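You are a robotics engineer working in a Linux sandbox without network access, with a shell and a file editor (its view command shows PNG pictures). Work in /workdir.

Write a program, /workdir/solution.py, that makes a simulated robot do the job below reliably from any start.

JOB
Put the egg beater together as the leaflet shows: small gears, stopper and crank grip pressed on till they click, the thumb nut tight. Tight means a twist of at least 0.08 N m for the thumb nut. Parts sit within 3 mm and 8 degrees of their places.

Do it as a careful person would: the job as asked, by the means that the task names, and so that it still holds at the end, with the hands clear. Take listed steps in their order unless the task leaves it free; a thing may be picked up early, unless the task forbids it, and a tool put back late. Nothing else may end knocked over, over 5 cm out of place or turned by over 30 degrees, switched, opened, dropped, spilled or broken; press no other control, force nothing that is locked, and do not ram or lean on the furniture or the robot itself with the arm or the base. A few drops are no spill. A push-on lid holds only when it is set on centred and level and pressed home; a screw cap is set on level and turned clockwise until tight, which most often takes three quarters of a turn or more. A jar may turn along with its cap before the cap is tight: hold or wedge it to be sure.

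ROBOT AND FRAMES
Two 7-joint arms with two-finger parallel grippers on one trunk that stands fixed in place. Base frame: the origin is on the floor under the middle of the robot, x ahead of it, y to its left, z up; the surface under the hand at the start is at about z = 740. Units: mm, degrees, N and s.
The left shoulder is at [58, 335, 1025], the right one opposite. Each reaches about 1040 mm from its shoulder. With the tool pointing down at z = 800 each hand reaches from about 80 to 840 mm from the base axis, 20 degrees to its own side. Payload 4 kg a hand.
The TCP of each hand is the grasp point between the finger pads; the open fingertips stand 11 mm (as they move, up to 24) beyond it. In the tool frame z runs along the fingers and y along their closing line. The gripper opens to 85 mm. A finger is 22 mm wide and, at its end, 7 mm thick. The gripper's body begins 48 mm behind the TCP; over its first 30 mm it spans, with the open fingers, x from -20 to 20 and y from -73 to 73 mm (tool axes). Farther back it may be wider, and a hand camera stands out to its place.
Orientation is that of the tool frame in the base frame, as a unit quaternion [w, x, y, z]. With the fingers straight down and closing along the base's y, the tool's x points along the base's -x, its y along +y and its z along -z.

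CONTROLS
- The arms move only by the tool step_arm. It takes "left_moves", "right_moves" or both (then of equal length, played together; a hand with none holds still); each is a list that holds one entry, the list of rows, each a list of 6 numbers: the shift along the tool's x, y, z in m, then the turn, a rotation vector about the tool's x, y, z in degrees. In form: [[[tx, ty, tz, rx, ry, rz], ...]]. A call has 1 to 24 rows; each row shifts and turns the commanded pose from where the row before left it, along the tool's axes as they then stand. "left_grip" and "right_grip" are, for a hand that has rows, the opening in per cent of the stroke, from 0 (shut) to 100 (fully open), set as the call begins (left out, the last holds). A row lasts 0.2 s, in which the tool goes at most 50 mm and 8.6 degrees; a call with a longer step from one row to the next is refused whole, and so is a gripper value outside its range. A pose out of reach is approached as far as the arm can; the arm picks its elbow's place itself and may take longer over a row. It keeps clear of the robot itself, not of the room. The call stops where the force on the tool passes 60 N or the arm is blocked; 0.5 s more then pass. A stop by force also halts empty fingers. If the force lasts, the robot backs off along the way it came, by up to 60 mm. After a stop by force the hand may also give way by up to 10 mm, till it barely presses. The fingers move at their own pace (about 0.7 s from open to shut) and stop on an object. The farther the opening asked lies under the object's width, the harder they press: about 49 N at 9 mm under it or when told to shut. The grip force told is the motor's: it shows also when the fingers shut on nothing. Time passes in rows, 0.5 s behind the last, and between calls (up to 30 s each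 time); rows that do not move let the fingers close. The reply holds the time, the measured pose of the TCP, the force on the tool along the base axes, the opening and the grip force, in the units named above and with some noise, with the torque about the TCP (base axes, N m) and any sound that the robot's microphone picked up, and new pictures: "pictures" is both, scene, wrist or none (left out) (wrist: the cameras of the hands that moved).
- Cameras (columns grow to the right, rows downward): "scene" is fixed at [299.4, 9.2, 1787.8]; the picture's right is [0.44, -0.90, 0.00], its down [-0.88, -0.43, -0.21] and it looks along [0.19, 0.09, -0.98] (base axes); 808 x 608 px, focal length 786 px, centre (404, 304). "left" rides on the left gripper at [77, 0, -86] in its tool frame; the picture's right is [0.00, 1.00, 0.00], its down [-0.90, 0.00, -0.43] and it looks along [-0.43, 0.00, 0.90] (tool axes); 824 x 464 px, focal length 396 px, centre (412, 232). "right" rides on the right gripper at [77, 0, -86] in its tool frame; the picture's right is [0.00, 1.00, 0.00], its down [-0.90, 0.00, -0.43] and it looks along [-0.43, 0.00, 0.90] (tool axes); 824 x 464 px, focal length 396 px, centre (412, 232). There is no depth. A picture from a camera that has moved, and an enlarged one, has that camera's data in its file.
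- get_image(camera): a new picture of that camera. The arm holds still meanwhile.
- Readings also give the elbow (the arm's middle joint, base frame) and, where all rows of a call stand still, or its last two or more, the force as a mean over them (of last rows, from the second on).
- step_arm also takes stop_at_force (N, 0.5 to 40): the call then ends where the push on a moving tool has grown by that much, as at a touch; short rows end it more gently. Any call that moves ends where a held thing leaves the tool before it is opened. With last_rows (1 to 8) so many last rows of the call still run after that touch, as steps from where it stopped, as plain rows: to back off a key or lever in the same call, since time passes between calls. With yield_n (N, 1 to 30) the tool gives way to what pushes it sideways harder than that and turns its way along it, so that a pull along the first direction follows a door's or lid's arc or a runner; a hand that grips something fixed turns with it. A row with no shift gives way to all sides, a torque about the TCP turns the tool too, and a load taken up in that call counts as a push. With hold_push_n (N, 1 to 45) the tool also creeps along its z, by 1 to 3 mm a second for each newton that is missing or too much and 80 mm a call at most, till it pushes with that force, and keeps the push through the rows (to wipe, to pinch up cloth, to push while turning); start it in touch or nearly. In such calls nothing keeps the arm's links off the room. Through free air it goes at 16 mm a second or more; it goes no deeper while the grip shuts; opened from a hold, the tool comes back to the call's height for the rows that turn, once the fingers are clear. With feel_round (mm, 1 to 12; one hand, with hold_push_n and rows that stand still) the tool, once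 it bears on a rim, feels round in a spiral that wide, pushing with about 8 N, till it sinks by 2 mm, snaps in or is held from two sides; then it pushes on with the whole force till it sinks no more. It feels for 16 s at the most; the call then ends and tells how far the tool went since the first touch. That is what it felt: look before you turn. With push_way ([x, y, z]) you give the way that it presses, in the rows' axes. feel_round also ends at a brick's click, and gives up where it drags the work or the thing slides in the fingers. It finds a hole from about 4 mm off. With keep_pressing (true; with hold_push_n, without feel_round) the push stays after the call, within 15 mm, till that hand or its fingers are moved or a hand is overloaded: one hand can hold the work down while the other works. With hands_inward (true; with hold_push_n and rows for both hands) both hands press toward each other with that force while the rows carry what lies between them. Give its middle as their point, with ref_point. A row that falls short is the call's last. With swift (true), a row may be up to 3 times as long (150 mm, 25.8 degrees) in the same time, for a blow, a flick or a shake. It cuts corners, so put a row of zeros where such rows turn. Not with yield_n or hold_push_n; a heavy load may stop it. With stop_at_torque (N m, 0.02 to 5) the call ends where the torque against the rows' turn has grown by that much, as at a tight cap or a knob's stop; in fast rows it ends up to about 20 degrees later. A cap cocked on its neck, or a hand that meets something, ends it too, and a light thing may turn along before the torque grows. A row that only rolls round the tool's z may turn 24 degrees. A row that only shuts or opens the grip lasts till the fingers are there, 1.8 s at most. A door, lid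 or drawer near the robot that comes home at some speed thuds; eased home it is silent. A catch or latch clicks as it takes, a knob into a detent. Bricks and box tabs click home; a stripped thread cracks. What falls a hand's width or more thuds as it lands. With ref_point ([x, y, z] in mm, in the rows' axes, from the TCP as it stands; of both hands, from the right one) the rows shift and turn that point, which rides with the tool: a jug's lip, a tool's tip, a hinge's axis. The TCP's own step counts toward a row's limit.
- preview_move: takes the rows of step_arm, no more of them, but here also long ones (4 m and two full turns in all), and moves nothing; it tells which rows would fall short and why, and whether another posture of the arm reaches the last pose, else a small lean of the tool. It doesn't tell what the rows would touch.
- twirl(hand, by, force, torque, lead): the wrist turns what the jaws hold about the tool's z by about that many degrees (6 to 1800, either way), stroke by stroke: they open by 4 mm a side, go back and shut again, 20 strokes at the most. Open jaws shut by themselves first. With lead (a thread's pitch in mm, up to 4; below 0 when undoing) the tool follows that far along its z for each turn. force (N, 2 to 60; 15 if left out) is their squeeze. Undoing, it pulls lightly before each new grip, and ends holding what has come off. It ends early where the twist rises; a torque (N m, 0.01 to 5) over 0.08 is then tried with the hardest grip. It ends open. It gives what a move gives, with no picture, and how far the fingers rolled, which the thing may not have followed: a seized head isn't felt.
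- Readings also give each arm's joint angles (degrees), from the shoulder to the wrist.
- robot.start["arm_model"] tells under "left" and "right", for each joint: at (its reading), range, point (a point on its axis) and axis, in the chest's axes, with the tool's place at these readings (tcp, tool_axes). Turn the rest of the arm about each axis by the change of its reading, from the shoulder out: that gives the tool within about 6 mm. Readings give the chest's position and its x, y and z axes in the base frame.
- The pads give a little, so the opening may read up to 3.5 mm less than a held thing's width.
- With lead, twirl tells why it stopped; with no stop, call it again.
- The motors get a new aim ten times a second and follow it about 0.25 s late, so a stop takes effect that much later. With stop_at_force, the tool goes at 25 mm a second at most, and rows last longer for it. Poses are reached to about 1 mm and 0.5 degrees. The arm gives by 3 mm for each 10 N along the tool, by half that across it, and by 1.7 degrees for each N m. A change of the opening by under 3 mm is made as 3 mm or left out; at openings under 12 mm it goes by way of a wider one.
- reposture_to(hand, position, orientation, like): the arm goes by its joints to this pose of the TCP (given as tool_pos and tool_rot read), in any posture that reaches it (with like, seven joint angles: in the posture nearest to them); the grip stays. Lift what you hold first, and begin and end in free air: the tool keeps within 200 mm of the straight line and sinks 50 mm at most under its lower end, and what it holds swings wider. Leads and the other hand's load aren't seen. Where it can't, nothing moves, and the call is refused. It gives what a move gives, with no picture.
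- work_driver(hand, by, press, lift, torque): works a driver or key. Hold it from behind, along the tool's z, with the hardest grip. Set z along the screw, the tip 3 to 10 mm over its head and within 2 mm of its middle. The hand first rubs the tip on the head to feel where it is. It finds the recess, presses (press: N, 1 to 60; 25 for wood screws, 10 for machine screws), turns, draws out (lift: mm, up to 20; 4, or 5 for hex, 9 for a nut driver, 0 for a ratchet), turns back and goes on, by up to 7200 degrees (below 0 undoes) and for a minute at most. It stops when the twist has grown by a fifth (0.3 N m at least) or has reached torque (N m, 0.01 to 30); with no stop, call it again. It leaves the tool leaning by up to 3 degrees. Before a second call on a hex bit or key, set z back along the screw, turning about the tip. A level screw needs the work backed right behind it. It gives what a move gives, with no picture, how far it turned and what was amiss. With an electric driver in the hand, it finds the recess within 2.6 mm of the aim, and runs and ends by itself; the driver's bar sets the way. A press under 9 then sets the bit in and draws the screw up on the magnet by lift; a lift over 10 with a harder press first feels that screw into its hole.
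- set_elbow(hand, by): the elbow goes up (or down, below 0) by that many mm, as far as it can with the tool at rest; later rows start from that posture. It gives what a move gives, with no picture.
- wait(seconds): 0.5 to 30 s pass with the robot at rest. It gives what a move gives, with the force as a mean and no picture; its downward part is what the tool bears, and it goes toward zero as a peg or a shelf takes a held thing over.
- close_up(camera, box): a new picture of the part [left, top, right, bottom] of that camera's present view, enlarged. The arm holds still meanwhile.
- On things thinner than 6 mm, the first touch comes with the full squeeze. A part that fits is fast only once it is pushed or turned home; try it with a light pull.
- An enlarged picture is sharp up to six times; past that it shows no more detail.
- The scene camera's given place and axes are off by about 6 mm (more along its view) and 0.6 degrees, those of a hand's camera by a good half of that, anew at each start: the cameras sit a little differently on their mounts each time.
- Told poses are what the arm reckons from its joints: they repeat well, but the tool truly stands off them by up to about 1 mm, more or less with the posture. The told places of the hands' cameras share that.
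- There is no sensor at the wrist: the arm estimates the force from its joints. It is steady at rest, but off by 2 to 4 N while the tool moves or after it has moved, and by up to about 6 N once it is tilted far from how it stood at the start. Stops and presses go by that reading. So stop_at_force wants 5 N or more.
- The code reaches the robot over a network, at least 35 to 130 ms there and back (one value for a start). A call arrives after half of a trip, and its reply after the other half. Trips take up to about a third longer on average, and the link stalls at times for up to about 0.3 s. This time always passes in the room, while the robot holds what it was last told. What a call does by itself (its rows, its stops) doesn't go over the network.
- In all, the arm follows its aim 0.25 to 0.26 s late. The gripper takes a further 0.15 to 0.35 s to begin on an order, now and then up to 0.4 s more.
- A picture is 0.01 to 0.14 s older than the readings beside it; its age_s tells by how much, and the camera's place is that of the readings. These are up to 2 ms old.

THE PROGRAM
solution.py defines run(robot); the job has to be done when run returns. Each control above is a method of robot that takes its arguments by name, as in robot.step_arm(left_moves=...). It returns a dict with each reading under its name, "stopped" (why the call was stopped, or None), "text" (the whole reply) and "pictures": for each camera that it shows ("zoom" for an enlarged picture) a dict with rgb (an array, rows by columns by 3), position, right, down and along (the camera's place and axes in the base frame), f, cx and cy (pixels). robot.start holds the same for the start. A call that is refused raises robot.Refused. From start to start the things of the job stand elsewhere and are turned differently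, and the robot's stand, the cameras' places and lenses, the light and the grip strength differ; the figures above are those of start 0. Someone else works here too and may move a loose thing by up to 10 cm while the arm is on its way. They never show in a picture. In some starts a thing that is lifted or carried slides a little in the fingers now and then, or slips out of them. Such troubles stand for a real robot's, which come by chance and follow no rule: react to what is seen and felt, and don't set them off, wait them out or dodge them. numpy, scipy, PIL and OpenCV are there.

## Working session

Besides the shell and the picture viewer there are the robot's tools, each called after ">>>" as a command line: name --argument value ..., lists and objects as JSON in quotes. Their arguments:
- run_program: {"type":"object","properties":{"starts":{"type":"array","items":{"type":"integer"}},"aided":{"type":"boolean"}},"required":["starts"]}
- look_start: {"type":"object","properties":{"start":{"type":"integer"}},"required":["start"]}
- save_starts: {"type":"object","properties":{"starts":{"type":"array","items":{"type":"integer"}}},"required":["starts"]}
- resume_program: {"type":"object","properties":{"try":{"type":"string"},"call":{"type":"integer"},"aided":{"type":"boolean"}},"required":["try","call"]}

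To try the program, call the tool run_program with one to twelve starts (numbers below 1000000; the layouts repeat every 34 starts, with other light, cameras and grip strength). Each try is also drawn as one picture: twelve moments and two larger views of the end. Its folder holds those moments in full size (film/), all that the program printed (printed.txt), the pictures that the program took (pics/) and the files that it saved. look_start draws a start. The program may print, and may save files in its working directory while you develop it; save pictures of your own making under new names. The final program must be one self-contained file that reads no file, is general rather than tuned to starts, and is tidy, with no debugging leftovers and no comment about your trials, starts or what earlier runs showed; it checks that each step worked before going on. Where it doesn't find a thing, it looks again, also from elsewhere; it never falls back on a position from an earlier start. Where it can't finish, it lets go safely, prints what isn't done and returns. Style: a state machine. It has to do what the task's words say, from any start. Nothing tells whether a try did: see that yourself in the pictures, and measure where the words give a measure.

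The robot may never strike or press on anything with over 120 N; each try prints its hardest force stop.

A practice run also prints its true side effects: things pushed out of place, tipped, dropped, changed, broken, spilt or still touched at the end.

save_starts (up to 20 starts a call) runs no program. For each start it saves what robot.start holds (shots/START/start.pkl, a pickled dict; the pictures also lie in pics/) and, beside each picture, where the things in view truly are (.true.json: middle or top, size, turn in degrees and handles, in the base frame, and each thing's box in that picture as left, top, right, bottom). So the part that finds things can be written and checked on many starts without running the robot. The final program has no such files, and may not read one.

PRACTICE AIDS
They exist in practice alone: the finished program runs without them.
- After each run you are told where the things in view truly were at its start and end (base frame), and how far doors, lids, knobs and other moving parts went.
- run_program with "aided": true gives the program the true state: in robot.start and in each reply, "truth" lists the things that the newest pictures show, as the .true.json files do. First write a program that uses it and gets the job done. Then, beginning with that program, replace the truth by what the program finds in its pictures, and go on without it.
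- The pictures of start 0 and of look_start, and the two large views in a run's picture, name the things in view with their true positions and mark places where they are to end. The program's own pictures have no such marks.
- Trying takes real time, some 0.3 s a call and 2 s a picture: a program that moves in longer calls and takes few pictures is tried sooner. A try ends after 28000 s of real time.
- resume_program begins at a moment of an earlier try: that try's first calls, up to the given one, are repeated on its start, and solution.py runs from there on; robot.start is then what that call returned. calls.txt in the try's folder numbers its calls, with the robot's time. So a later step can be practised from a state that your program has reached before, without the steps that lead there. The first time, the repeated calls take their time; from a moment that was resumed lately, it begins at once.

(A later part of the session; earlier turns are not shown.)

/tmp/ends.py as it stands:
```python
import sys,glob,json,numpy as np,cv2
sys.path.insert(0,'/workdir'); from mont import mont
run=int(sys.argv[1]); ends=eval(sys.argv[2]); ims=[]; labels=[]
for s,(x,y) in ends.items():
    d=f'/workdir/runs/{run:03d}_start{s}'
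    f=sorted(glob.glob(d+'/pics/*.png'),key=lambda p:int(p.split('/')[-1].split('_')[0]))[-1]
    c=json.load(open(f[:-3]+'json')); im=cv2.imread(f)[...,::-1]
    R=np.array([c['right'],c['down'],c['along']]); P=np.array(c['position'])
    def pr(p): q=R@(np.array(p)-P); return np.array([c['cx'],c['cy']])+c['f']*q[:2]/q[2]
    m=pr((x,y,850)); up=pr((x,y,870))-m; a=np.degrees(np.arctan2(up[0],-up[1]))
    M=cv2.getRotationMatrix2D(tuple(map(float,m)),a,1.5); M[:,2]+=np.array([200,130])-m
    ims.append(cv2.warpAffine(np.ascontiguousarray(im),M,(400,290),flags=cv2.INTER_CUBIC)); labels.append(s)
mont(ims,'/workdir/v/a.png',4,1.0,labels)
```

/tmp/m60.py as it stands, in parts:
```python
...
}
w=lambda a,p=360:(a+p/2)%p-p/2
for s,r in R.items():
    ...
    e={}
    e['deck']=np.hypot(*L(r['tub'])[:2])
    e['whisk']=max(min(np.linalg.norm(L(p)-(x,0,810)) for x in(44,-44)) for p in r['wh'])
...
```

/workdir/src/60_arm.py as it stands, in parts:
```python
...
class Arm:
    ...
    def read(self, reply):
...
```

View /workdir/v/a.png

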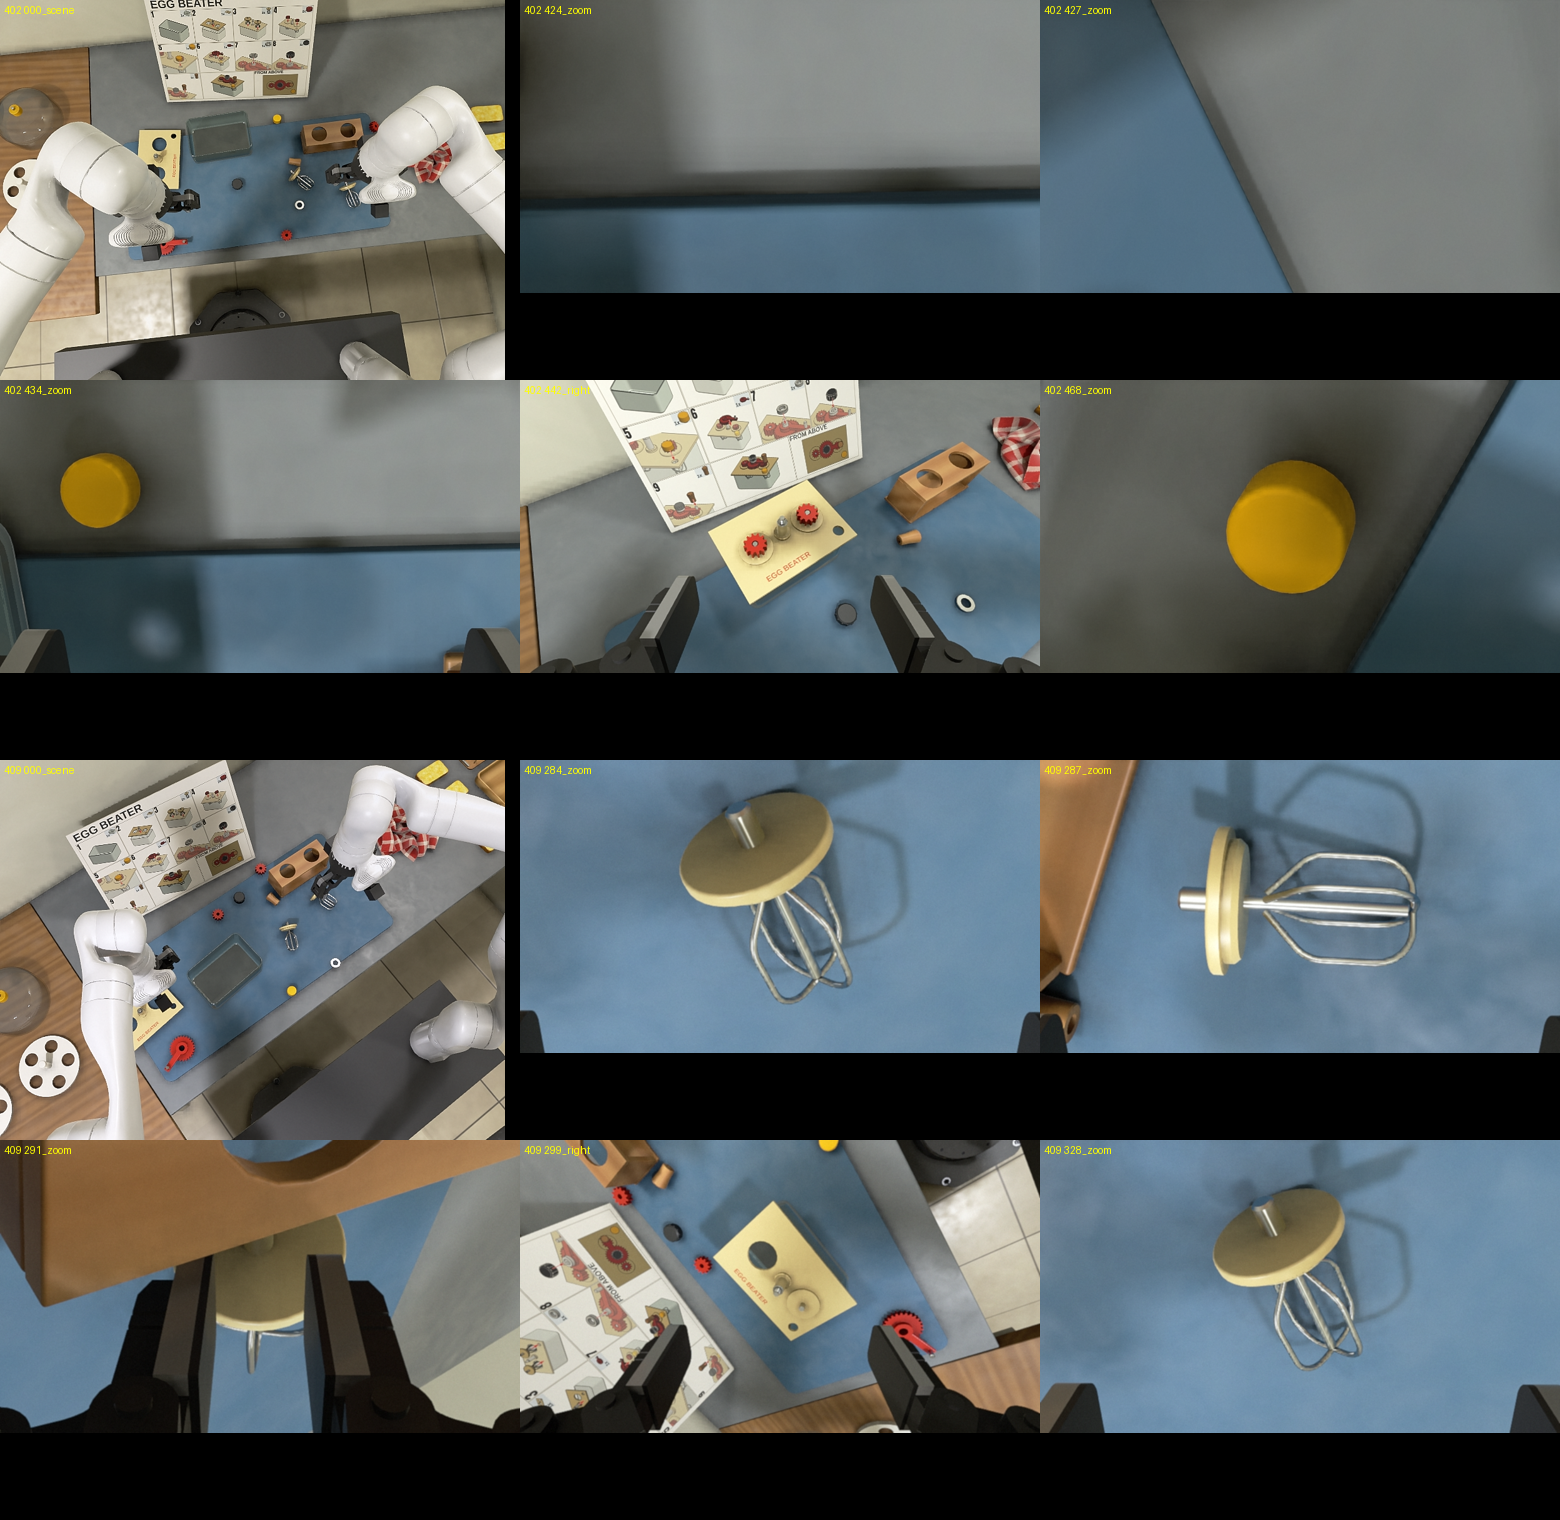

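>>> run_program --starts '[422,424,425,426,427,428,429,430,431,432,433,434]'

```text
start 422: the program ran to its end; ended at 1765 s after 1127 calls; force stops 0; side effects: none; picture: runs/061_start422/film.png
truly, at the start (base frame, mm): beater tub middle [576.0, -186.0, 788.0], turned -88.0 degrees; gear deck middle [639.0, 88.0, 774.0], turned -71.0 degrees; whisk head middle [723.0, -294.0, 763.0], turned 46.0 degrees; whisk head middle [766.0, -450.0, 759.0], turned 42.0 degrees; crank wheel middle [437.0, 51.0, 764.0], turned 90.0 degrees; steel collar middle [436.0, -379.0, 751.0], turned 64.0 degrees; small gear middle [514.0, -19.0, 754.0], turned -168.0 degrees; small gear middle [469.0, -154.0, 754.0], turned -126.0 degrees; thumb nut middle [523.0, -315.0, 756.0], turned 95.0 degrees; crank grip middle [397.0, -205.0, 758.0], turned 115.0 degrees; filler stopper middle [440.0, -450.0, 757.0], turned 94.0 degrees; whisk stand middle [653.0, -419.0, 782.0], turned -88.0 degrees; egg beater board middle [546.0, -187.0, 744.0], turned -88.0 degrees; red napkin middle [606.0, -672.0, 756.0], its own corners [[567.0, -700.0, 741.0], [511.0, -634.0, 741.0], [587.0, -576.0, 750.0], [716.0, -762.0, 741.0]], 27% lying open
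truly, at the end (base frame, mm): beater tub middle [581.0, -184.0, 788.0], turned -89.0 degrees; gear deck middle [582.0, -185.0, 848.0], turned -89.0 degrees; whisk head middle [584.0, -228.0, 810.0], turned -163.0 degrees; whisk head middle [581.0, -140.0, 810.0], turned -35.0 degrees; crank wheel middle [583.0, -203.0, 854.0], turned -89.0 degrees; steel collar middle [582.0, -185.0, 860.0], turned 109.0 degrees; small gear middle [581.0, -140.0, 843.0], turned 107.0 degrees; small gear middle [584.0, -228.0, 843.0], turned -13.0 degrees; thumb nut middle [582.0, -185.0, 873.0], turned -67.0 degrees; crank grip middle [584.0, -242.0, 874.0], turned -104.0 degrees; filler stopper middle [543.0, -255.0, 837.0], turned 108.0 degrees; egg carrier middle [625.0, 475.0, 770.0], turned -90.0 degrees; whisk stand middle [654.0, -419.0, 782.0], turned -88.0 degrees; red napkin middle [606.0, -672.0, 756.0], its own corners [[567.0, -700.0, 741.0], [511.0, -634.0, 741.0], [587.0, -576.0, 750.0], [716.0, -762.0, 741.0]], 27% lying open
Setback at 'crank grip pressed on': the crank grip does not go into its place.
The egg beater is put together.

start 424: the program ran to its end; ended at 1403 s after 890 calls; force stops 0; side effects: none; picture: runs/061_start424/film.png
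truly, at the start (base frame, mm): beater tub middle [645.0, -129.0, 788.0], turned -89.0 degrees; gear deck middle [729.0, 165.0, 774.0], turned -91.0 degrees; whisk head middle [742.0, -194.0, 767.0], turned -127.0 degrees; whisk head middle [829.0, -327.0, 776.0], turned 72.0 degrees; crank wheel middle [468.0, 97.0, 764.0], turned 33.0 degrees; steel collar middle [605.0, 120.0, 751.0], turned -105.0 degrees; small gear middle [605.0, 21.0, 754.0], turned -163.0 degrees; small gear middle [635.0, -451.0, 754.0], turned -124.0 degrees; thumb nut middle [558.0, -400.0, 756.0], turned 52.0 degrees; crank grip middle [540.0, -63.0, 758.0], turned -33.0 degrees; filler stopper middle [522.0, -225.0, 757.0], turned -49.0 degrees; egg beater board middle [615.0, -130.0, 744.0], turned -89.0 degrees; whisk stand middle [719.0, -363.0, 782.0], turned -89.0 degrees; red napkin middle [656.0, -672.0, 756.0], its own corners [[617.0, -700.0, 741.0], [561.0, -635.0, 741.0], [637.0, -576.0, 750.0], [766.0, -762.0, 741.0]], 27% lying open
truly, at the end (base frame, mm): beater tub middle [647.0, -127.0, 788.0], turned -90.0 degrees; gear deck middle [648.0, -126.0, 848.0], turned -90.0 degrees; whisk head middle [647.0, -169.0, 810.0], turned 147.0 degrees; whisk head middle [648.0, -82.0, 810.0], turned -179.0 degrees; crank wheel middle [648.0, -144.0, 854.0], turned -89.0 degrees; small gear middle [647.0, -169.0, 843.0], turned 72.0 degrees; small gear middle [648.0, -82.0, 843.0], turned 135.0 degrees; thumb nut middle [648.0, -126.0, 873.0], turned -43.0 degrees; crank grip middle [649.0, -184.0, 874.0], turned 134.0 degrees; filler stopper middle [608.0, -195.0, 837.0], turned -39.0 degrees; egg carrier middle [675.0, 475.0, 770.0], turned -90.0 degrees; red napkin middle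 [656.0, -672.0, 756.0], its own corners [[617.0, -700.0, 741.0], [561.0, -635.0, 741.0], [637.0, -576.0, 750.0], [766.0, -762.0, 741.0]], 27% lying open
The egg beater is put together.

start 425: the program ran to its end; ended at 1328 s after 846 calls; force stops 0; side effects: none; picture: runs/061_start425/film.png
truly, at the start (base frame, mm): beater tub middle [461.0, -40.0, 788.0], turned -2.0 degrees; gear deck middle [552.0, 264.0, 774.0], turned -71.0 degrees; whisk head middle [651.0, -241.0, 768.0], turned -84.0 degrees; whisk head middle [664.0, -5.0, 763.0], turned 52.0 degrees; crank wheel middle [371.0, 260.0, 764.0], turned -76.0 degrees; steel collar middle [425.0, 345.0, 751.0], turned -98.0 degrees; small gear middle [335.0, 44.0, 754.0], turned 120.0 degrees; small gear middle [509.0, -282.0, 754.0], turned 36.0 degrees; thumb nut middle [386.0, -130.0, 756.0], turned 25.0 degrees; crank grip middle [642.0, 78.0, 758.0], turned 19.0 degrees; filler stopper middle [423.0, -255.0, 757.0], turned -88.0 degrees; whisk stand middle [593.0, -227.0, 782.0], turned -91.0 degrees; egg beater board middle [495.0, 9.0, 744.0], turned -91.0 degrees; red napkin middle [556.0, -472.0, 756.0], its own corners [[517.0, -500.0, 741.0], [461.0, -435.0, 741.0], [537.0, -376.0, 750.0], [666.0, -562.0, 741.0]], 27% lying open; egg beater leaflet middle [848.0, 118.0, 873.0], turned -90.0 degrees
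truly, at the end (base frame, mm): gear deck middle [464.0, -42.0, 848.0], turned -3.0 degrees; whisk head middle [421.0, -41.0, 810.0], turned 32.0 degrees; whisk head middle [508.0, -45.0, 810.0], turned -140.0 degrees; crank wheel middle [482.0, -44.0, 854.0], turned -4.0 degrees; steel collar middle [464.0, -42.0, 860.0], turned 35.0 degrees; small gear middle [508.0, -45.0, 843.0], turned 130.0 degrees; small gear middle [421.0, -41.0, 843.0], turned 36.0 degrees; thumb nut middle [464.0, -42.0, 873.0], turned -69.0 degrees; crank grip middle [522.0, -46.0, 874.0], turned -93.0 degrees; filler stopper middle [531.0, -86.0, 837.0], turned 4.0 degrees; egg bread half middle [380.0, -665.0, 748.0], turned -86.0 degrees; red napkin middle [556.0, -472.0, 756.0], its own corners [[517.0, -500.0, 741.0], [461.0, -435.0, 741.0], [537.0, -376.0, 750.0], [666.0, -562.0, 741.0]], 27% lying open; egg bread half middle [468.0, -665.0, 748.0], turned -93.0 degrees; egg bread half middle [556.0, -665.0, 748.0], turned -88.0 degrees; egg carrier middle [575.0, 675.0, 770.0], turned -90.0 degrees; egg bread half middle [644.0, -665.0, 748.0], turned -92.0 degrees
The egg beater is put together.

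start 426: the program ran to its end; ended at 1580 s after 981 calls; force stops 0; side effects: none; picture: runs/061_start426/film.png
truly, at the start (base frame, mm): beater tub middle [500.0, 43.0, 788.0], turned -19.0 degrees; gear deck middle [704.0, 156.0, 774.0], turned 72.0 degrees; whisk head middle [482.0, -294.0, 767.0], turned 65.0 degrees; whisk head middle [790.0, -468.0, 759.0], turned -32.0 degrees; crank wheel middle [466.0, 228.0, 764.0], turned 151.0 degrees; steel collar middle [740.0, -51.0, 751.0], turned -84.0 degrees; small gear middle [518.0, -201.0, 754.0], turned 59.0 degrees; small gear middle [493.0, -141.0, 754.0], turned -70.0 degrees; thumb nut middle [613.0, -322.0, 756.0], turned 161.0 degrees; crank grip middle [728.0, -91.0, 758.0], turned 54.0 degrees; filler stopper middle [417.0, -324.0, 752.0], turned -88.0 degrees; egg beater board middle [602.0, -62.0, 744.0], turned -88.0 degrees; whisk stand middle [709.0, -294.0, 782.0], turned -88.0 degrees; red napkin middle [656.0, -622.0, 756.0], its own corners [[617.0, -650.0, 741.0], [561.0, -585.0, 741.0], [637.0, -526.0, 750.0], [766.0, -712.0, 741.0]], 27% lying open
truly, at the end (base frame, mm): beater tub middle [505.0, 44.0, 788.0], turned -20.0 degrees; gear deck middle [505.0, 45.0, 848.0], turned -20.0 degrees; whisk head middle [546.0, 29.0, 810.0], turned -167.0 degrees; whisk head middle [463.0, 60.0, 810.0], turned 38.0 degrees; crank wheel middle [522.0, 38.0, 854.0], turned -20.0 degrees; steel collar middle [505.0, 44.0, 860.0], turned -15.0 degrees; small gear middle [463.0, 60.0, 843.0], turned 53.0 degrees; small gear middle [546.0, 29.0, 843.0], turned -96.0 degrees; thumb nut middle [505.0, 45.0, 873.0], turned 141.0 degrees; crank grip middle [559.0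, 25.0, 874.0], turned -81.0 degrees; filler stopper middle [556.0, -17.0, 837.0], turned 51.0 degrees; red napkin middle [656.0, -622.0, 756.0], its own corners [[617.0, -650.0, 741.0], [561.0, -585.0, 741.0], [637.0, -526.0, 749.0], [766.0, -712.0, 741.0]], 27% lying open; egg carrier middle [675.0, 525.0, 770.0], turned -90.0 degrees; egg bread half middle [480.0, -815.0, 748.0], turned -86.0 degrees
Setback at 'second whisk in its hole': the right arm was stopped in row 8 (right hand): the held thing left the tool; the commanded pose is now the measured one.
The egg beater is put together.

start 427: the program ran to its end; ended at 1619 s after 995 calls; force stops 0; side effects: none; picture: runs/061_start427/film.png
truly, at the start (base frame, mm): beater tub middle [514.0, 2.0, 788.0], turned 35.0 degrees; gear deck middle [643.0, 318.0, 773.0], turned -7.0 degrees; whisk head middle [526.0, -285.0, 767.0], turned -109.0 degrees; whisk head middle [370.0, -188.0, 763.0], turned -51.0 degrees; crank wheel middle [394.0, 277.0, 764.0], turned -23.0 degrees; steel collar middle [490.0, 181.0, 751.0], turned 49.0 degrees; small gear middle [425.0, -262.0, 754.0], turned -76.0 degrees; small gear middle [651.0, 19.0, 754.0], turned -157.0 degrees; thumb nut middle [673.0, 105.0, 756.0], turned 130.0 degrees; crank grip middle [446.0, -218.0, 758.0], turned -105.0 degrees; filler stopper middle [680.0, -364.0, 757.0], turned -65.0 degrees; egg beater board middle [534.0, -13.0, 744.0], turned -90.0 degrees; whisk stand middle [634.0, -248.0, 782.0], turned -90.0 degrees; egg beater leaflet middle [846.0, -57.0, 873.0], turned -89.0 degrees
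truly, at the end (base frame, mm): beater tub middle [519.0, 0.0, 788.0], turned 35.0 degrees; gear deck middle [519.0, 0.0, 848.0], turned 35.0 degrees; whisk head middle [555.0, 24.0, 810.0], turned 162.0 degrees; whisk head middle [483.0, -26.0, 810.0], turned -179.0 degrees; crank wheel middle [534.0, 9.0, 854.0], turned 34.0 degrees; steel collar middle [519.0, -1.0, 860.0], turned -141.0 degrees; small gear middle [483.0, -26.0, 843.0], turned -39.0 degrees; small gear middle [555.0, 24.0, 843.0], turned -132.0 degrees; thumb nut middle [519.0, 0.0, 873.0], turned 168.0 degrees; crank grip middle [566.0, 32.0, 874.0], turned -102.0 degrees; filler stopper middle [598.0, 6.0, 837.0], turned -16.0 degrees; red napkin middle [556.0, -522.0, 756.0], its own corners [[517.0, -550.0, 741.0], [461.0, -485.0, 741.0], [537.0, -426.0, 750.0], [666.0, -612.0, 741.0]], 27% lying open; egg bread half middle [380.0, -715.0, 748.0], turned -86.0 degrees; egg bread half middle [468.0, -715.0, 748.0], turned -93.0 degrees; egg carrier middle [575.0, 625.0, 770.0], turned -90.0 degrees; egg bread half middle [556.0, -715.0, 748.0], turned -88.0 degrees
The egg beater is put together.

start 428: the program ran to its end; ended at 1463 s after 964 calls; force stops 0; side effects: none; picture: runs/061_start428/film.png
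truly, at the start (base frame, mm): beater tub middle [650.0, -134.0, 788.0], turned -57.0 degrees; gear deck middle [654.0, 164.0, 774.0], turned 51.0 degrees; whisk head middle [525.0, -437.0, 767.0], turned -67.0 degrees; whisk head middle [766.0, -375.0, 759.0], turned -43.0 degrees; crank wheel middle [464.0, -19.0, 764.0], turned -162.0 degrees; steel collar middle [513.0, 254.0, 751.0], turned -178.0 degrees; small gear middle [379.0, -92.0, 751.0], turned -77.0 degrees; small gear middle [507.0, -174.0, 754.0], turned 91.0 degrees; thumb nut middle [469.0, -407.0, 756.0], turned 144.0 degrees; crank grip middle [546.0, -4.0, 758.0], turned 175.0 degrees; filler stopper middle [524.0, -350.0, 757.0], turned 79.0 degrees; whisk stand middle [661.0, -344.0, 782.0], turned -90.0 degrees; egg beater board middle [560.0, -110.0, 744.0], turned -90.0 degrees; red napkin middle [606.0, -622.0, 756.0], its own corners [[567.0, -650.0, 741.0], [511.0, -584.0, 741.0], [587.0, -526.0, 750.0], [716.0, -712.0, 741.0]], 27% lying open
truly, at the end (base frame, mm): beater tub middle [657.0, -129.0, 788.0], turned -70.0 degrees; gear deck middle [657.0, -129.0, 848.0], turned 109.0 degrees; whisk head middle [672.0, -171.0, 810.0], turned -176.0 degrees; whisk head middle [642.0, -88.0, 810.0], turned -161.0 degrees; crank wheel middle [651.0, -113.0, 854.0], turned 110.0 degrees; steel collar middle [658.0, -130.0, 860.0], turned 126.0 degrees; small gear middle [672.0, -171.0, 843.0], turned 39.0 degrees; small gear middle [642.0, -88.0, 843.0], turned -144.0 degrees; thumb nut middle [657.0, -129.0, 873.0], turned -107.0 degrees; crank grip middle [638.0, -76.0, 874.0], turned 149.0 degrees; filler stopper middle [672.0, -51.0, 837.0], turned -70.0 degrees; red napkin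 middle [606.0, -622.0, 756.0], its own corners [[567.0, -650.0, 741.0], [511.0, -584.0, 741.0], [587.0, -526.0, 750.0], [716.0, -712.0, 741.0]], 27% lying open; egg bread half middle [430.0, -815.0, 748.0], turned -86.0 degrees; whisk stand middle [662.0, -344.0, 782.0], turned -90.0 degrees
The egg beater is put together.

start 429: the program ran to its end; ended at 1306 s after 819 calls; force stops 0; side effects: none; picture: runs/061_start429/film.png
truly, at the start (base frame, mm): beater tub middle [586.0, 26.0, 788.0], turned 170.0 degrees; gear deck middle [607.0, 194.0, 774.0], turned -91.0 degrees; whisk head middle [448.0, -18.0, 767.0], turned 79.0 degrees; whisk head middle [408.0, -122.0, 767.0], turned 140.0 degrees; crank wheel middle [489.0, 207.0, 764.0], turned -89.0 degrees; steel collar middle [375.0, 212.0, 751.0], turned -131.0 degrees; small gear middle [373.0, -257.0, 754.0], turned -138.0 degrees; small gear middle [424.0, -346.0, 754.0], turned 72.0 degrees; thumb nut middle [344.0, 120.0, 754.0], turned -147.0 degrees; crank grip middle [406.0, 75.0, 758.0], turned 87.0 degrees; filler stopper middle [545.0, -217.0, 757.0], turned 73.0 degrees; egg beater board middle [516.0, -39.0, 744.0], turned -91.0 degrees; whisk stand middle [611.0, -276.0, 782.0], turned -91.0 degrees
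truly, at the end (base frame, mm): beater tub middle [588.0, 26.0, 788.0], turned 169.0 degrees; gear deck middle [589.0, 26.0, 848.0], turned 168.0 degrees; whisk head middle [545.0, 35.0, 810.0], turned 124.0 degrees; whisk head middle [632.0, 17.0, 810.0], turned -164.0 degrees; crank wheel middle [571.0, 29.0, 854.0], turned 168.0 degrees; steel collar middle [589.0, 26.0, 860.0], turned 112.0 degrees; small gear middle [545.0, 35.0, 843.0], turned -178.0 degrees; small gear middle [632.0, 17.0, 843.0], turned -85.0 degrees; thumb nut middle [589.0, 26.0, 873.0], turned 51.0 degrees; crank grip middle [532.0, 37.0, 874.0], turned -91.0 degrees; filler stopper middle [529.0, 79.0, 837.0], turned -10.0 degrees; red napkin middle [556.0, -572.0, 756.0], its own corners [[517.0, -600.0, 741.0], [461.0, -535.0, 741.0], [537.0, -476.0, 750.0], [666.0, -662.0, 741.0]], 27% lying open; egg carrier middle [575.0, 575.0, 770.0], turned -90.0 degrees; egg bread half middle [380.0, -765.0, 748.0], turned -86.0 degrees; egg bread half middle [468.0, -765.0, 748.0], turned -93.0 degrees; whisk stand middle [611.0, -277.0, 782.0], turned -91.0 degrees
The egg beater is put together.

start 430: the program ran to its end; ended at 1278 s after 808 calls; force stops 0; side effects: none; picture: runs/061_start430/film.png
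truly, at the start (base frame, mm): beater tub middle [641.0, 41.0, 788.0], turned -88.0 degrees; gear deck middle [638.0, 377.0, 774.0], turned -1.0 degrees; whisk head middle [748.0, 98.0, 767.0], turned 37.0 degrees; whisk head middle [651.0, -416.0, 759.0], turned 40.0 degrees; crank wheel middle [472.0, 377.0, 764.0], turned 124.0 degrees; steel collar middle [439.0, 5.0, 750.0], turned -31.0 degrees; small gear middle [750.0, -329.0, 752.0], turned 162.0 degrees; small gear middle [764.0, -75.0, 754.0], turned 139.0 degrees; thumb nut middle [510.0, 110.0, 756.0], turned -115.0 degrees; crank grip middle [510.0, -98.0, 758.0], turned 97.0 degrees; filler stopper middle [459.0, -164.0, 757.0], turned 20.0 degrees; egg beater board middle [611.0, 41.0, 744.0], turned -88.0 degrees; whisk stand middle [717.0, -192.0, 782.0], turned -88.0 degrees
truly, at the end (base frame, mm): beater tub middle [644.0, 40.0, 788.0], turned -90.0 degrees; gear deck middle [644.0, 41.0, 848.0], turned -90.0 degrees; whisk head middle [644.0, -3.0, 810.0], turned -178.0 degrees; whisk head middle [644.0, 85.0, 810.0], turned 22.0 degrees; crank wheel middle [645.0, 23.0, 854.0], turned -89.0 degrees; steel collar middle [645.0, 41.0, 860.0], turned 124.0 degrees; small gear middle [644.0, 85.0, 843.0], turned -45.0 degrees; small gear middle [644.0, -3.0, 843.0], turned 164.0 degrees; thumb nut middle [644.0, 41.0, 873.0], turned 36.0 degrees; crank grip middle [645.0, -17.0, 874.0], turned -162.0 degrees; filler stopper middle [605.0, -28.0, 837.0], turned 30.0 degrees; egg bread half middle [480.0, -715.0, 748.0], turned -86.0 degrees; red napkin middle [655.0, -522.0, 755.0], its own corners [[617.0, -550.0, 741.0], [561.0, -484.0, 741.0], [616.0, -441.0, 747.0], [766.0, -611.0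, 741.0]], 27% lying open; egg carrier middle [675.0, 625.0, 770.0], turned -90.0 degrees
The egg beater is put together.

start 431: the program ran to its end; ended at 1493 s after 897 calls; force stops 0; side effects: none; picture: runs/061_start431/film.png
truly, at the start (base frame, mm): beater tub middle [483.0, 48.0, 788.0], turned 87.0 degrees; gear deck middle [603.0, 266.0, 774.0], turned 25.0 degrees; whisk head middle [379.0, -191.0, 767.0], turned -31.0 degrees; whisk head middle [688.0, -263.0, 763.0], turned -114.0 degrees; crank wheel middle [361.0, 201.0, 764.0], turned -74.0 degrees; steel collar middle [631.0, 126.0, 751.0], turned -54.0 degrees; small gear middle [402.0, -246.0, 754.0], turned 1.0 degrees; small gear middle [327.0, -154.0, 751.0], turned -100.0 degrees; thumb nut middle [465.0, -212.0, 756.0], turned 93.0 degrees; crank grip middle [575.0, 138.0, 758.0], turned 92.0 degrees; filler stopper middle [316.0, 19.0, 749.0], turned 164.0 degrees; egg beater board middle [505.0, 60.0, 744.0], turned -90.0 degrees; whisk stand middle [605.0, -175.0, 782.0], turned -90.0 degrees; red napkin middle [556.0, -472.0, 756.0], its own corners [[517.0, -500.0, 741.0], [461.0, -435.0, 741.0], [537.0, -376.0, 750.0], [666.0, -562.0, 741.0]], 27% lying open; egg beater leaflet middle [833.0, -48.0, 873.0], turned -90.0 degrees
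truly, at the end (base frame, mm): beater tub middle [485.0, 50.0, 788.0], turned 86.0 degrees; gear deck middle [485.0, 49.0, 848.0], turned 86.0 degrees; whisk head middle [489.0, 94.0, 810.0], turned 25.0 degrees; whisk head middle [482.0, 5.0, 810.0], turned 104.0 degrees; crank wheel middle [486.0, 67.0, 854.0], turned 87.0 degrees; steel collar middle [485.0, 49.0, 860.0], turned -113.0 degrees; small gear middle [482.0, 5.0, 843.0], turned 75.0 degrees; small gear middle [489.0, 94.0, 843.0], turned 10.0 degrees; thumb nut middle [485.0, 49.0, 873.0], turned -178.0 degrees; crank grip middle [488.0, 107.0, 874.0], turned 79.0 degrees; filler stopper middle [530.0, 115.0, 837.0], turned -26.0 degrees; egg bread half middle [380.0, -665.0, 748.0], turned -86.0 degrees; red napkin middle [556.0, -472.0, 756.0], its own corners [[517.0, -500.0, 741.0], [461.0, -435.0, 741.0], [537.0, -376.0, 750.0], [666.0, -562.0, 741.0]], 27% lying open; egg bread half middle [468.0, -665.0, 748.0], turned -93.0 degrees; egg bread half middle [556.0, -665.0, 748.0], turned -88.0 degrees; egg carrier middle [575.0, 675.0, 770.0], turned -90.0 degrees
The egg beater is put together.

start 432: the program ran to its end; ended at 1403 s after 893 calls; force stops 0; side effects: none; picture: runs/061_start432/film.png
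truly, at the start (base frame, mm): beater tub middle [543.0, -3.0, 788.0], turned -140.0 degrees; gear deck middle [582.0, 269.0, 774.0], turned 179.0 degrees; whisk head middle [550.0, -310.0, 767.0], turned 70.0 degrees; whisk head middle [474.0, -116.0, 767.0], turned 178.0 degrees; crank wheel middle [388.0, 363.0, 764.0], turned 144.0 degrees; steel collar middle [686.0, -34.0, 750.0], turned -18.0 degrees; small gear middle [626.0, -326.0, 754.0], turned -35.0 degrees; small gear middle [356.0, -51.0, 754.0], turned 131.0 degrees; thumb nut middle [406.0, 227.0, 756.0], turned -17.0 degrees; crank grip middle [346.0, -200.0, 758.0], turned -180.0 degrees; filler stopper middle [363.0, 48.0, 757.0], turned -178.0 degrees; whisk stand middle [609.0, -206.0, 782.0], turned -91.0 degrees; egg beater board middle [514.0, 31.0, 744.0], turned -91.0 degrees; red napkin middle [556.0, -472.0, 756.0], its own corners [[517.0, -500.0, 741.0], [461.0, -435.0, 741.0], [537.0, -376.0, 750.0], [666.0, -562.0, 741.0]], 27% lying open
truly, at the end (base frame, mm): beater tub middle [589.0, 34.0, 788.0], turned -149.0 degrees; gear deck middle [590.0, 34.0, 848.0], turned -150.0 degrees; whisk head middle [627.0, 57.0, 810.0], turned 88.0 degrees; whisk head middle [552.0, 12.0, 810.0], turned -178.0 degrees; crank wheel middle [575.0, 25.0, 854.0], turned -149.0 degrees; steel collar middle [590.0, 35.0, 860.0], turned -1.0 degrees; small gear middle [627.0, 57.0, 843.0], turned 75.0 degrees; small gear middle [552.0, 12.0, 843.0], turned -14.0 degrees; thumb nut middle [590.0, 34.0, 873.0], turned -168.0 degrees; crank grip middle [541.0, 4.0, 874.0], turned 159.0 degrees; filler stopper middle [510.0, 34.0, 837.0], turned 140.0 degrees; egg bread half middle [380.0, -665.0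, 748.0], turned -86.0 degrees; red napkin middle [556.0, -472.0, 756.0], its own corners [[517.0, -500.0, 741.0], [461.0, -435.0, 741.0], [537.0, -376.0, 750.0], [666.0, -562.0, 741.0]], 27% lying open; egg bread half middle [468.0, -665.0, 748.0], turned -93.0 degrees; egg bread half middle [556.0, -665.0, 748.0], turned -88.0 degrees; egg carrier middle [575.0, 675.0, 770.0], turned -90.0 degrees
Setback at 'deck on the tub': the tub is not where it was.
The egg beater is put together.

start 433: the program ran to its end; ended at 1764 s after 1138 calls; force stops 0; side effects: none; picture: runs/061_start433/film.png
truly, at the start (base frame, mm): beater tub middle [544.0, -89.0, 788.0], turned -91.0 degrees; gear deck middle [605.0, 145.0, 774.0], turned -91.0 degrees; whisk head middle [527.0, -460.0, 763.0], turned -41.0 degrees; whisk head middle [524.0, -261.0, 767.0], turned 115.0 degrees; crank wheel middle [479.0, 171.0, 764.0], turned -47.0 degrees; steel collar middle [347.0, -245.0, 751.0], turned 112.0 degrees; small gear middle [600.0, -207.0, 754.0], turned 153.0 degrees; small gear middle [691.0, -88.0, 752.0], turned 37.0 degrees; thumb nut middle [340.0, -7.0, 754.0], turned 121.0 degrees; crank grip middle [472.0, 80.0, 758.0], turned -160.0 degrees; filler stopper middle [694.0, -302.0, 751.0], turned -30.0 degrees; whisk stand middle [609.0, -325.0, 782.0], turned -91.0 degrees; egg beater board middle [514.0, -88.0, 744.0], turned -91.0 degrees; red napkin middle [556.0, -571.0, 756.0], its own corners [[517.0, -600.0, 741.0], [461.0, -534.0, 741.0], [538.0, -474.0, 741.0], [666.0, -662.0, 741.0]], 27% lying open
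truly, at the end (base frame, mm): beater tub middle [548.0, -89.0, 788.0], turned -92.0 degrees; gear deck middle [548.0, -89.0, 848.0], turned -93.0 degrees; whisk head middle [551.0, -45.0, 810.0], turned -8.0 degrees; whisk head middle [547.0, -132.0, 810.0], turned 145.0 degrees; crank wheel middle [548.0, -107.0, 854.0], turned -92.0 degrees; small gear middle [547.0, -132.0, 843.0], turned -43.0 degrees; small gear middle [551.0, -45.0, 843.0], turned -47.0 degrees; thumb nut middle [548.0, -89.0, 873.0], turned 33.0 degrees; crank grip middle [546.0, -146.0, 874.0], turned -113.0 degrees; filler stopper middle [505.0, -156.0, 837.0], turned 43.0 degrees; red napkin middle [556.0, -571.0, 756.0], its own corners [[517.0, -600.0, 741.0], [461.0, -534.0, 741.0], [538.0, -474.0, 741.0], [666.0, -662.0, 741.0]], 27% lying open; egg carrier middle [575.0, 575.0, 770.0], turned -90.0 degrees; egg bread half middle [380.0, -765.0, 748.0], turned -86.0 degrees; egg bread half middle [468.0, -765.0, 748.0], turned -93.0 degrees; whisk stand middle [609.0, -325.0, 782.0], turned -91.0 degrees
Setback at 'first whisk in its hole': the right arm was stopped in row 5 (right hand): the held thing left the tool; the commanded pose is now the measured one.
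Setback at 'first whisk in its hole': the fingers missed the whisk.
Setback at 'crank grip pressed on': the crank grip cannot be taken as it lies.
The egg beater is put together.

start 434: the program ran to its end; ended at 1464 s after 921 calls; force stops 0; side effects: none; picture: runs/061_start434/film.png
truly, at the start (base frame, mm): beater tub middle [589.0, -135.0, 788.0], turned -87.0 degrees; gear deck middle [641.0, 139.0, 774.0], turned 21.0 degrees; whisk head middle [666.0, -261.0, 767.0], turned 103.0 degrees; whisk head middle [484.0, -322.0, 767.0], turned 53.0 degrees; crank wheel middle [408.0, 115.0, 764.0], turned -146.0 degrees; steel collar middle [548.0, -21.0, 751.0], turned -107.0 degrees; small gear middle [646.0, -17.0, 754.0], turned 176.0 degrees; small gear middle [712.0, -168.0, 754.0], turned 9.0 degrees; thumb nut middle [469.0, -80.0, 756.0], turned -70.0 degrees; crank grip middle [666.0, -170.0, 758.0], turned 139.0 degrees; filler stopper middle [378.0, -327.0, 749.0], turned 162.0 degrees; whisk stand middle [671.0, -366.0, 782.0], turned -87.0 degrees; red napkin middle [606.0, -622.0, 756.0], its own corners [[567.0, -650.0, 741.0], [511.0, -584.0, 741.0], [587.0, -526.0, 750.0], [716.0, -712.0, 741.0]], 27% lying open; egg beater board middle [559.0, -137.0, 744.0], turned -87.0 degrees; egg beater leaflet middle [892.0, -6.0, 873.0], turned -85.0 degrees
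truly, at the end (base frame, mm): beater tub middle [592.0, -135.0, 788.0], turned -90.0 degrees; gear deck middle [592.0, -135.0, 848.0], turned -90.0 degrees; whisk head middle [593.0, -179.0, 810.0], turned 121.0 degrees; whisk head middle [592.0, -90.0, 810.0], turned 90.0 degrees; crank wheel middle [592.0, -153.0, 854.0], turned -91.0 degrees; steel collar middle [593.0, -135.0, 861.0], turned -111.0 degrees; small gear middle [592.0, -90.0, 843.0], turned -135.0 degrees; small gear middle [593.0, -179.0, 843.0], turned 105.0 degrees; thumb nut middle [592.0, -135.0, 873.0], turned -161.0 degrees; crank grip middle [592.0, -192.0, 874.0], turned 90.0 degrees; filler stopper middle [552.0, -204.0, 837.0], turned 159.0 degrees; red napkin middle [606.0, -622.0, 756.0], its own corners [[567.0, -650.0, 741.0], [511.0, -584.0, 741.0], [587.0, -526.0, 750.0], [716.0, -712.0, 741.0]], 27% lying open; egg carrier middle [625.0, 525.0, 770.0], turned -90.0 degrees; egg bread half middle [430.0, -815.0, 748.0], turned -86.0 degrees; whisk stand middle [672.0, -366.0, 782.0], turned -87.0 degrees
The egg beater is put together.
```

```bash
cd /workdir; python3 /tmp/ends.py 61 "{422:(582,-185),424:(648,-126),425:(464,-42),426:(505,45),427:(519,0),428:(657,-129),429:(589,26),430:(644,41),431:(485,49),432:(590,34),433:(548,-89),434:(592,-135)}" && python3 - <<'EOF'
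src=open('/tmp/m60.py').read()
tail=src[src.index("w=lambda"):].replace("e['deck']=np.hypot(*L(r['tub'])[:2])","e['deck']=np.hypot(*L(r['tub'])[:2])")
import numpy as np
nan=np.nan
def D(t0,tub,deck,wh,wheel,collar,nut,grip,st): return dict(t0=t0,tub=tub,deck=deck,wh=[(*p,810) for p in wh],g=[(*p,843) for p in wh],wheel=wheel,collar=collar,nut=nut,grip=grip,st=st)
R={
422:D((576,-186,-88),(581,-184,788,-89),(582,-185,848,-89),[(584,-228),(581,-140)],(583,-203,854,-89),(582,-185,860),(582,-185,873),(584,-242,874),(543,-255,837)),
424:D((645,-129,-89),(647,-127,788,-90),(648,-126,848,-90),[(647,-169),(648,-82)],(648,-144,854,-89),None,(648,-126,873),(649,-184,874),(608,-195,837)),
426:D((500,43,-19),(505,44,788,-20),(505,45,848,-20),[(546,29),(463,60)],(522,38,854,-20),(505,44,860),(505,45,873),(559,25,874),(556,-17,837)),
427:D((514,2,35),(519,0,788,35),(519,0,848,35),[(555,24),(483,-26)],(534,9,854,34),(519,-1,860),(519,0,873),(566,32,874),(598,6,837)),
428:D((650,-134,-57),(657,-129,788,-70),(657,-129,848,109),[(672,-171),(642,-88)],(651,-113,854,110),(658,-130,860),(657,-129,873),(638,-76,874),(672,-51,837)),
429:D((586,26,170),(588,26,788,169),(589,26,848,168),[(545,35),(632,17)],(571,29,854,168),(589,26,860),(589,26,873),(532,37,874),(529,79,837)),
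430:D((641,41,-88),(644,40,788,-90),(644,41,848,-90),[(644,-3),(644,85)],(645,23,854,-89),(645,41,860),(644,41,873),(645,-17,874),(605,-28,837)),
431:D((483,48,87),(485,50,788,86),(485,49,848,86),[(489,94),(482,5)],(486,67,854,87),(485,49,860),(485,49,873),(488,107,874),(530,115,837)),
432:D((543,-3,-140),(589,34,788,-149),(590,34,848,-150),[(627,57),(552,12)],(575,25,854,-149),(590,35,860),(590,34,873),(541,4,874),(510,34,837)),
433:D((544,-89,-91),(548,-89,788,-92),(548,-89,848,-93),[(551,-45),(547,-132)],(548,-107,854,-92),None,(548,-89,873),(546,-146,874),(505,-156,837)),
434:D((589,-135,-87),(592,-135,788,-90),(592,-135,848,-90),[(593,-179),(592,-90)],(592,-153,854,-91),(593,-135,861),(592,-135,873),(592,-192,874),(552,-204,837)),
}
exec(tail)
print('425: tub not listed at the end; its START pose is used in its place')
R={425:D((461,-40,-2),(461,-40,788,-2),(464,-42,848,-3),[(421,-41),(508,-45)],(482,-44,854,-4),(464,-42,860),(464,-42,873),(522,-46,874),(531,-86,837))}
exec(tail)
EOF
```

```text
422 {'deck': 1.4, 'whisk': 1.6, 'gear': 1.6, 'wheel': 0.9, 'collar': 0.0, 'nut': 0.0, 'grip': 1.4} stopper [ 69. -40. 837.] deck/tub 0.0 crank 0.0 tub moved 5 -1.0
424 {'deck': 1.4, 'whisk': 1.4, 'gear': 1.4, 'wheel': 0.5, 'collar': nan, 'nut': 0.0, 'grip': 1.0} stopper [ 69. -40. 837.] deck/tub 0.0 crank 1.0 tub moved 3 -1.0
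426 {'deck': 1.0, 'whisk': 1.0, 'gear': 1.0, 'wheel': 1.2, 'collar': 1.0, 'nut': 0.0, 'grip': 0.5} stopper [ 69. -41. 837.] deck/tub 0.0 crank 0.0 tub moved 5 -1.0
427 {'deck': 0.0, 'whisk': 1.2, 'gear': 1.2, 'wheel': 1.2, 'collar': 1.0, 'nut': 0.0, 'grip': 1.4} stopper [ 68. -40. 837.] deck/tub 0.0 crank -1.0 tub moved 5 0.0
428 {'deck': 0.0, 'whisk': 0.9, 'gear': 0.9, 'wheel': 0.6, 'collar': 1.4, 'nut': 0.0, 'grip': 1.8} stopper [ 69. -40. 837.] deck/tub -1.0 crank 1.0 tub moved 9 -13.0
429 {'deck': 1.0, 'whisk': 1.0, 'gear': 1.0, 'wheel': 1.1, 'collar': 0.0, 'nut': 0.0, 'grip': 1.1} stopper [ 70. -39. 837.] deck/tub -1.0 crank 0.0 tub moved 2 -1.0
430 {'deck': 1.0, 'whisk': 0.0, 'gear': 0.0, 'wheel': 1.1, 'collar': 1.0, 'nut': 0.0, 'grip': 1.0} stopper [ 69. -39. 837.] deck/tub 0.0 crank 1.0 tub moved 3 -2.0
431 {'deck': 1.0, 'whisk': 1.4, 'gear': 1.4, 'wheel': 0.6, 'collar': 0.0, 'nut': 0.0, 'grip': 1.1} stopper [ 69. -40. 837.] deck/tub 0.0 crank 1.0 tub moved 3 -1.0
432 {'deck': 1.0, 'whisk': 1.5, 'gear': 1.5, 'wheel': 0.3, 'collar': 1.0, 'nut': 0.0, 'grip': 1.6} stopper [ 69. -40. 837.] deck/tub -1.0 crank 1.0 tub moved 59 -9.0
433 {'deck': 0.0, 'whisk': 1.6, 'gear': 1.6, 'wheel': 1.1, 'collar': nan, 'nut': 0.0, 'grip': 1.4} stopper [ 69. -39. 837.] deck/tub -1.0 crank 1.0 tub moved 4 -1.0
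434 {'deck': 0.0, 'whisk': 1.0, 'gear': 1.0, 'wheel': 0.5, 'collar': 1.4, 'nut': 0.0, 'grip': 1.0} stopper [ 69. -40. 837.] deck/tub 0.0 crank -1.0 tub moved 3 -3.0
425: tub not listed at the end; its START pose is used in its place
425 {'deck': 3.6, 'whisk': 1.6, 'gear': 1.6, 'wheel': 1.2, 'collar': 0.0, 'nut': 0.0, 'grip': 1.0} stopper [ 69. -40. 837.] deck/tub -1.0 crank -1.0 tub moved 0 0.0
```

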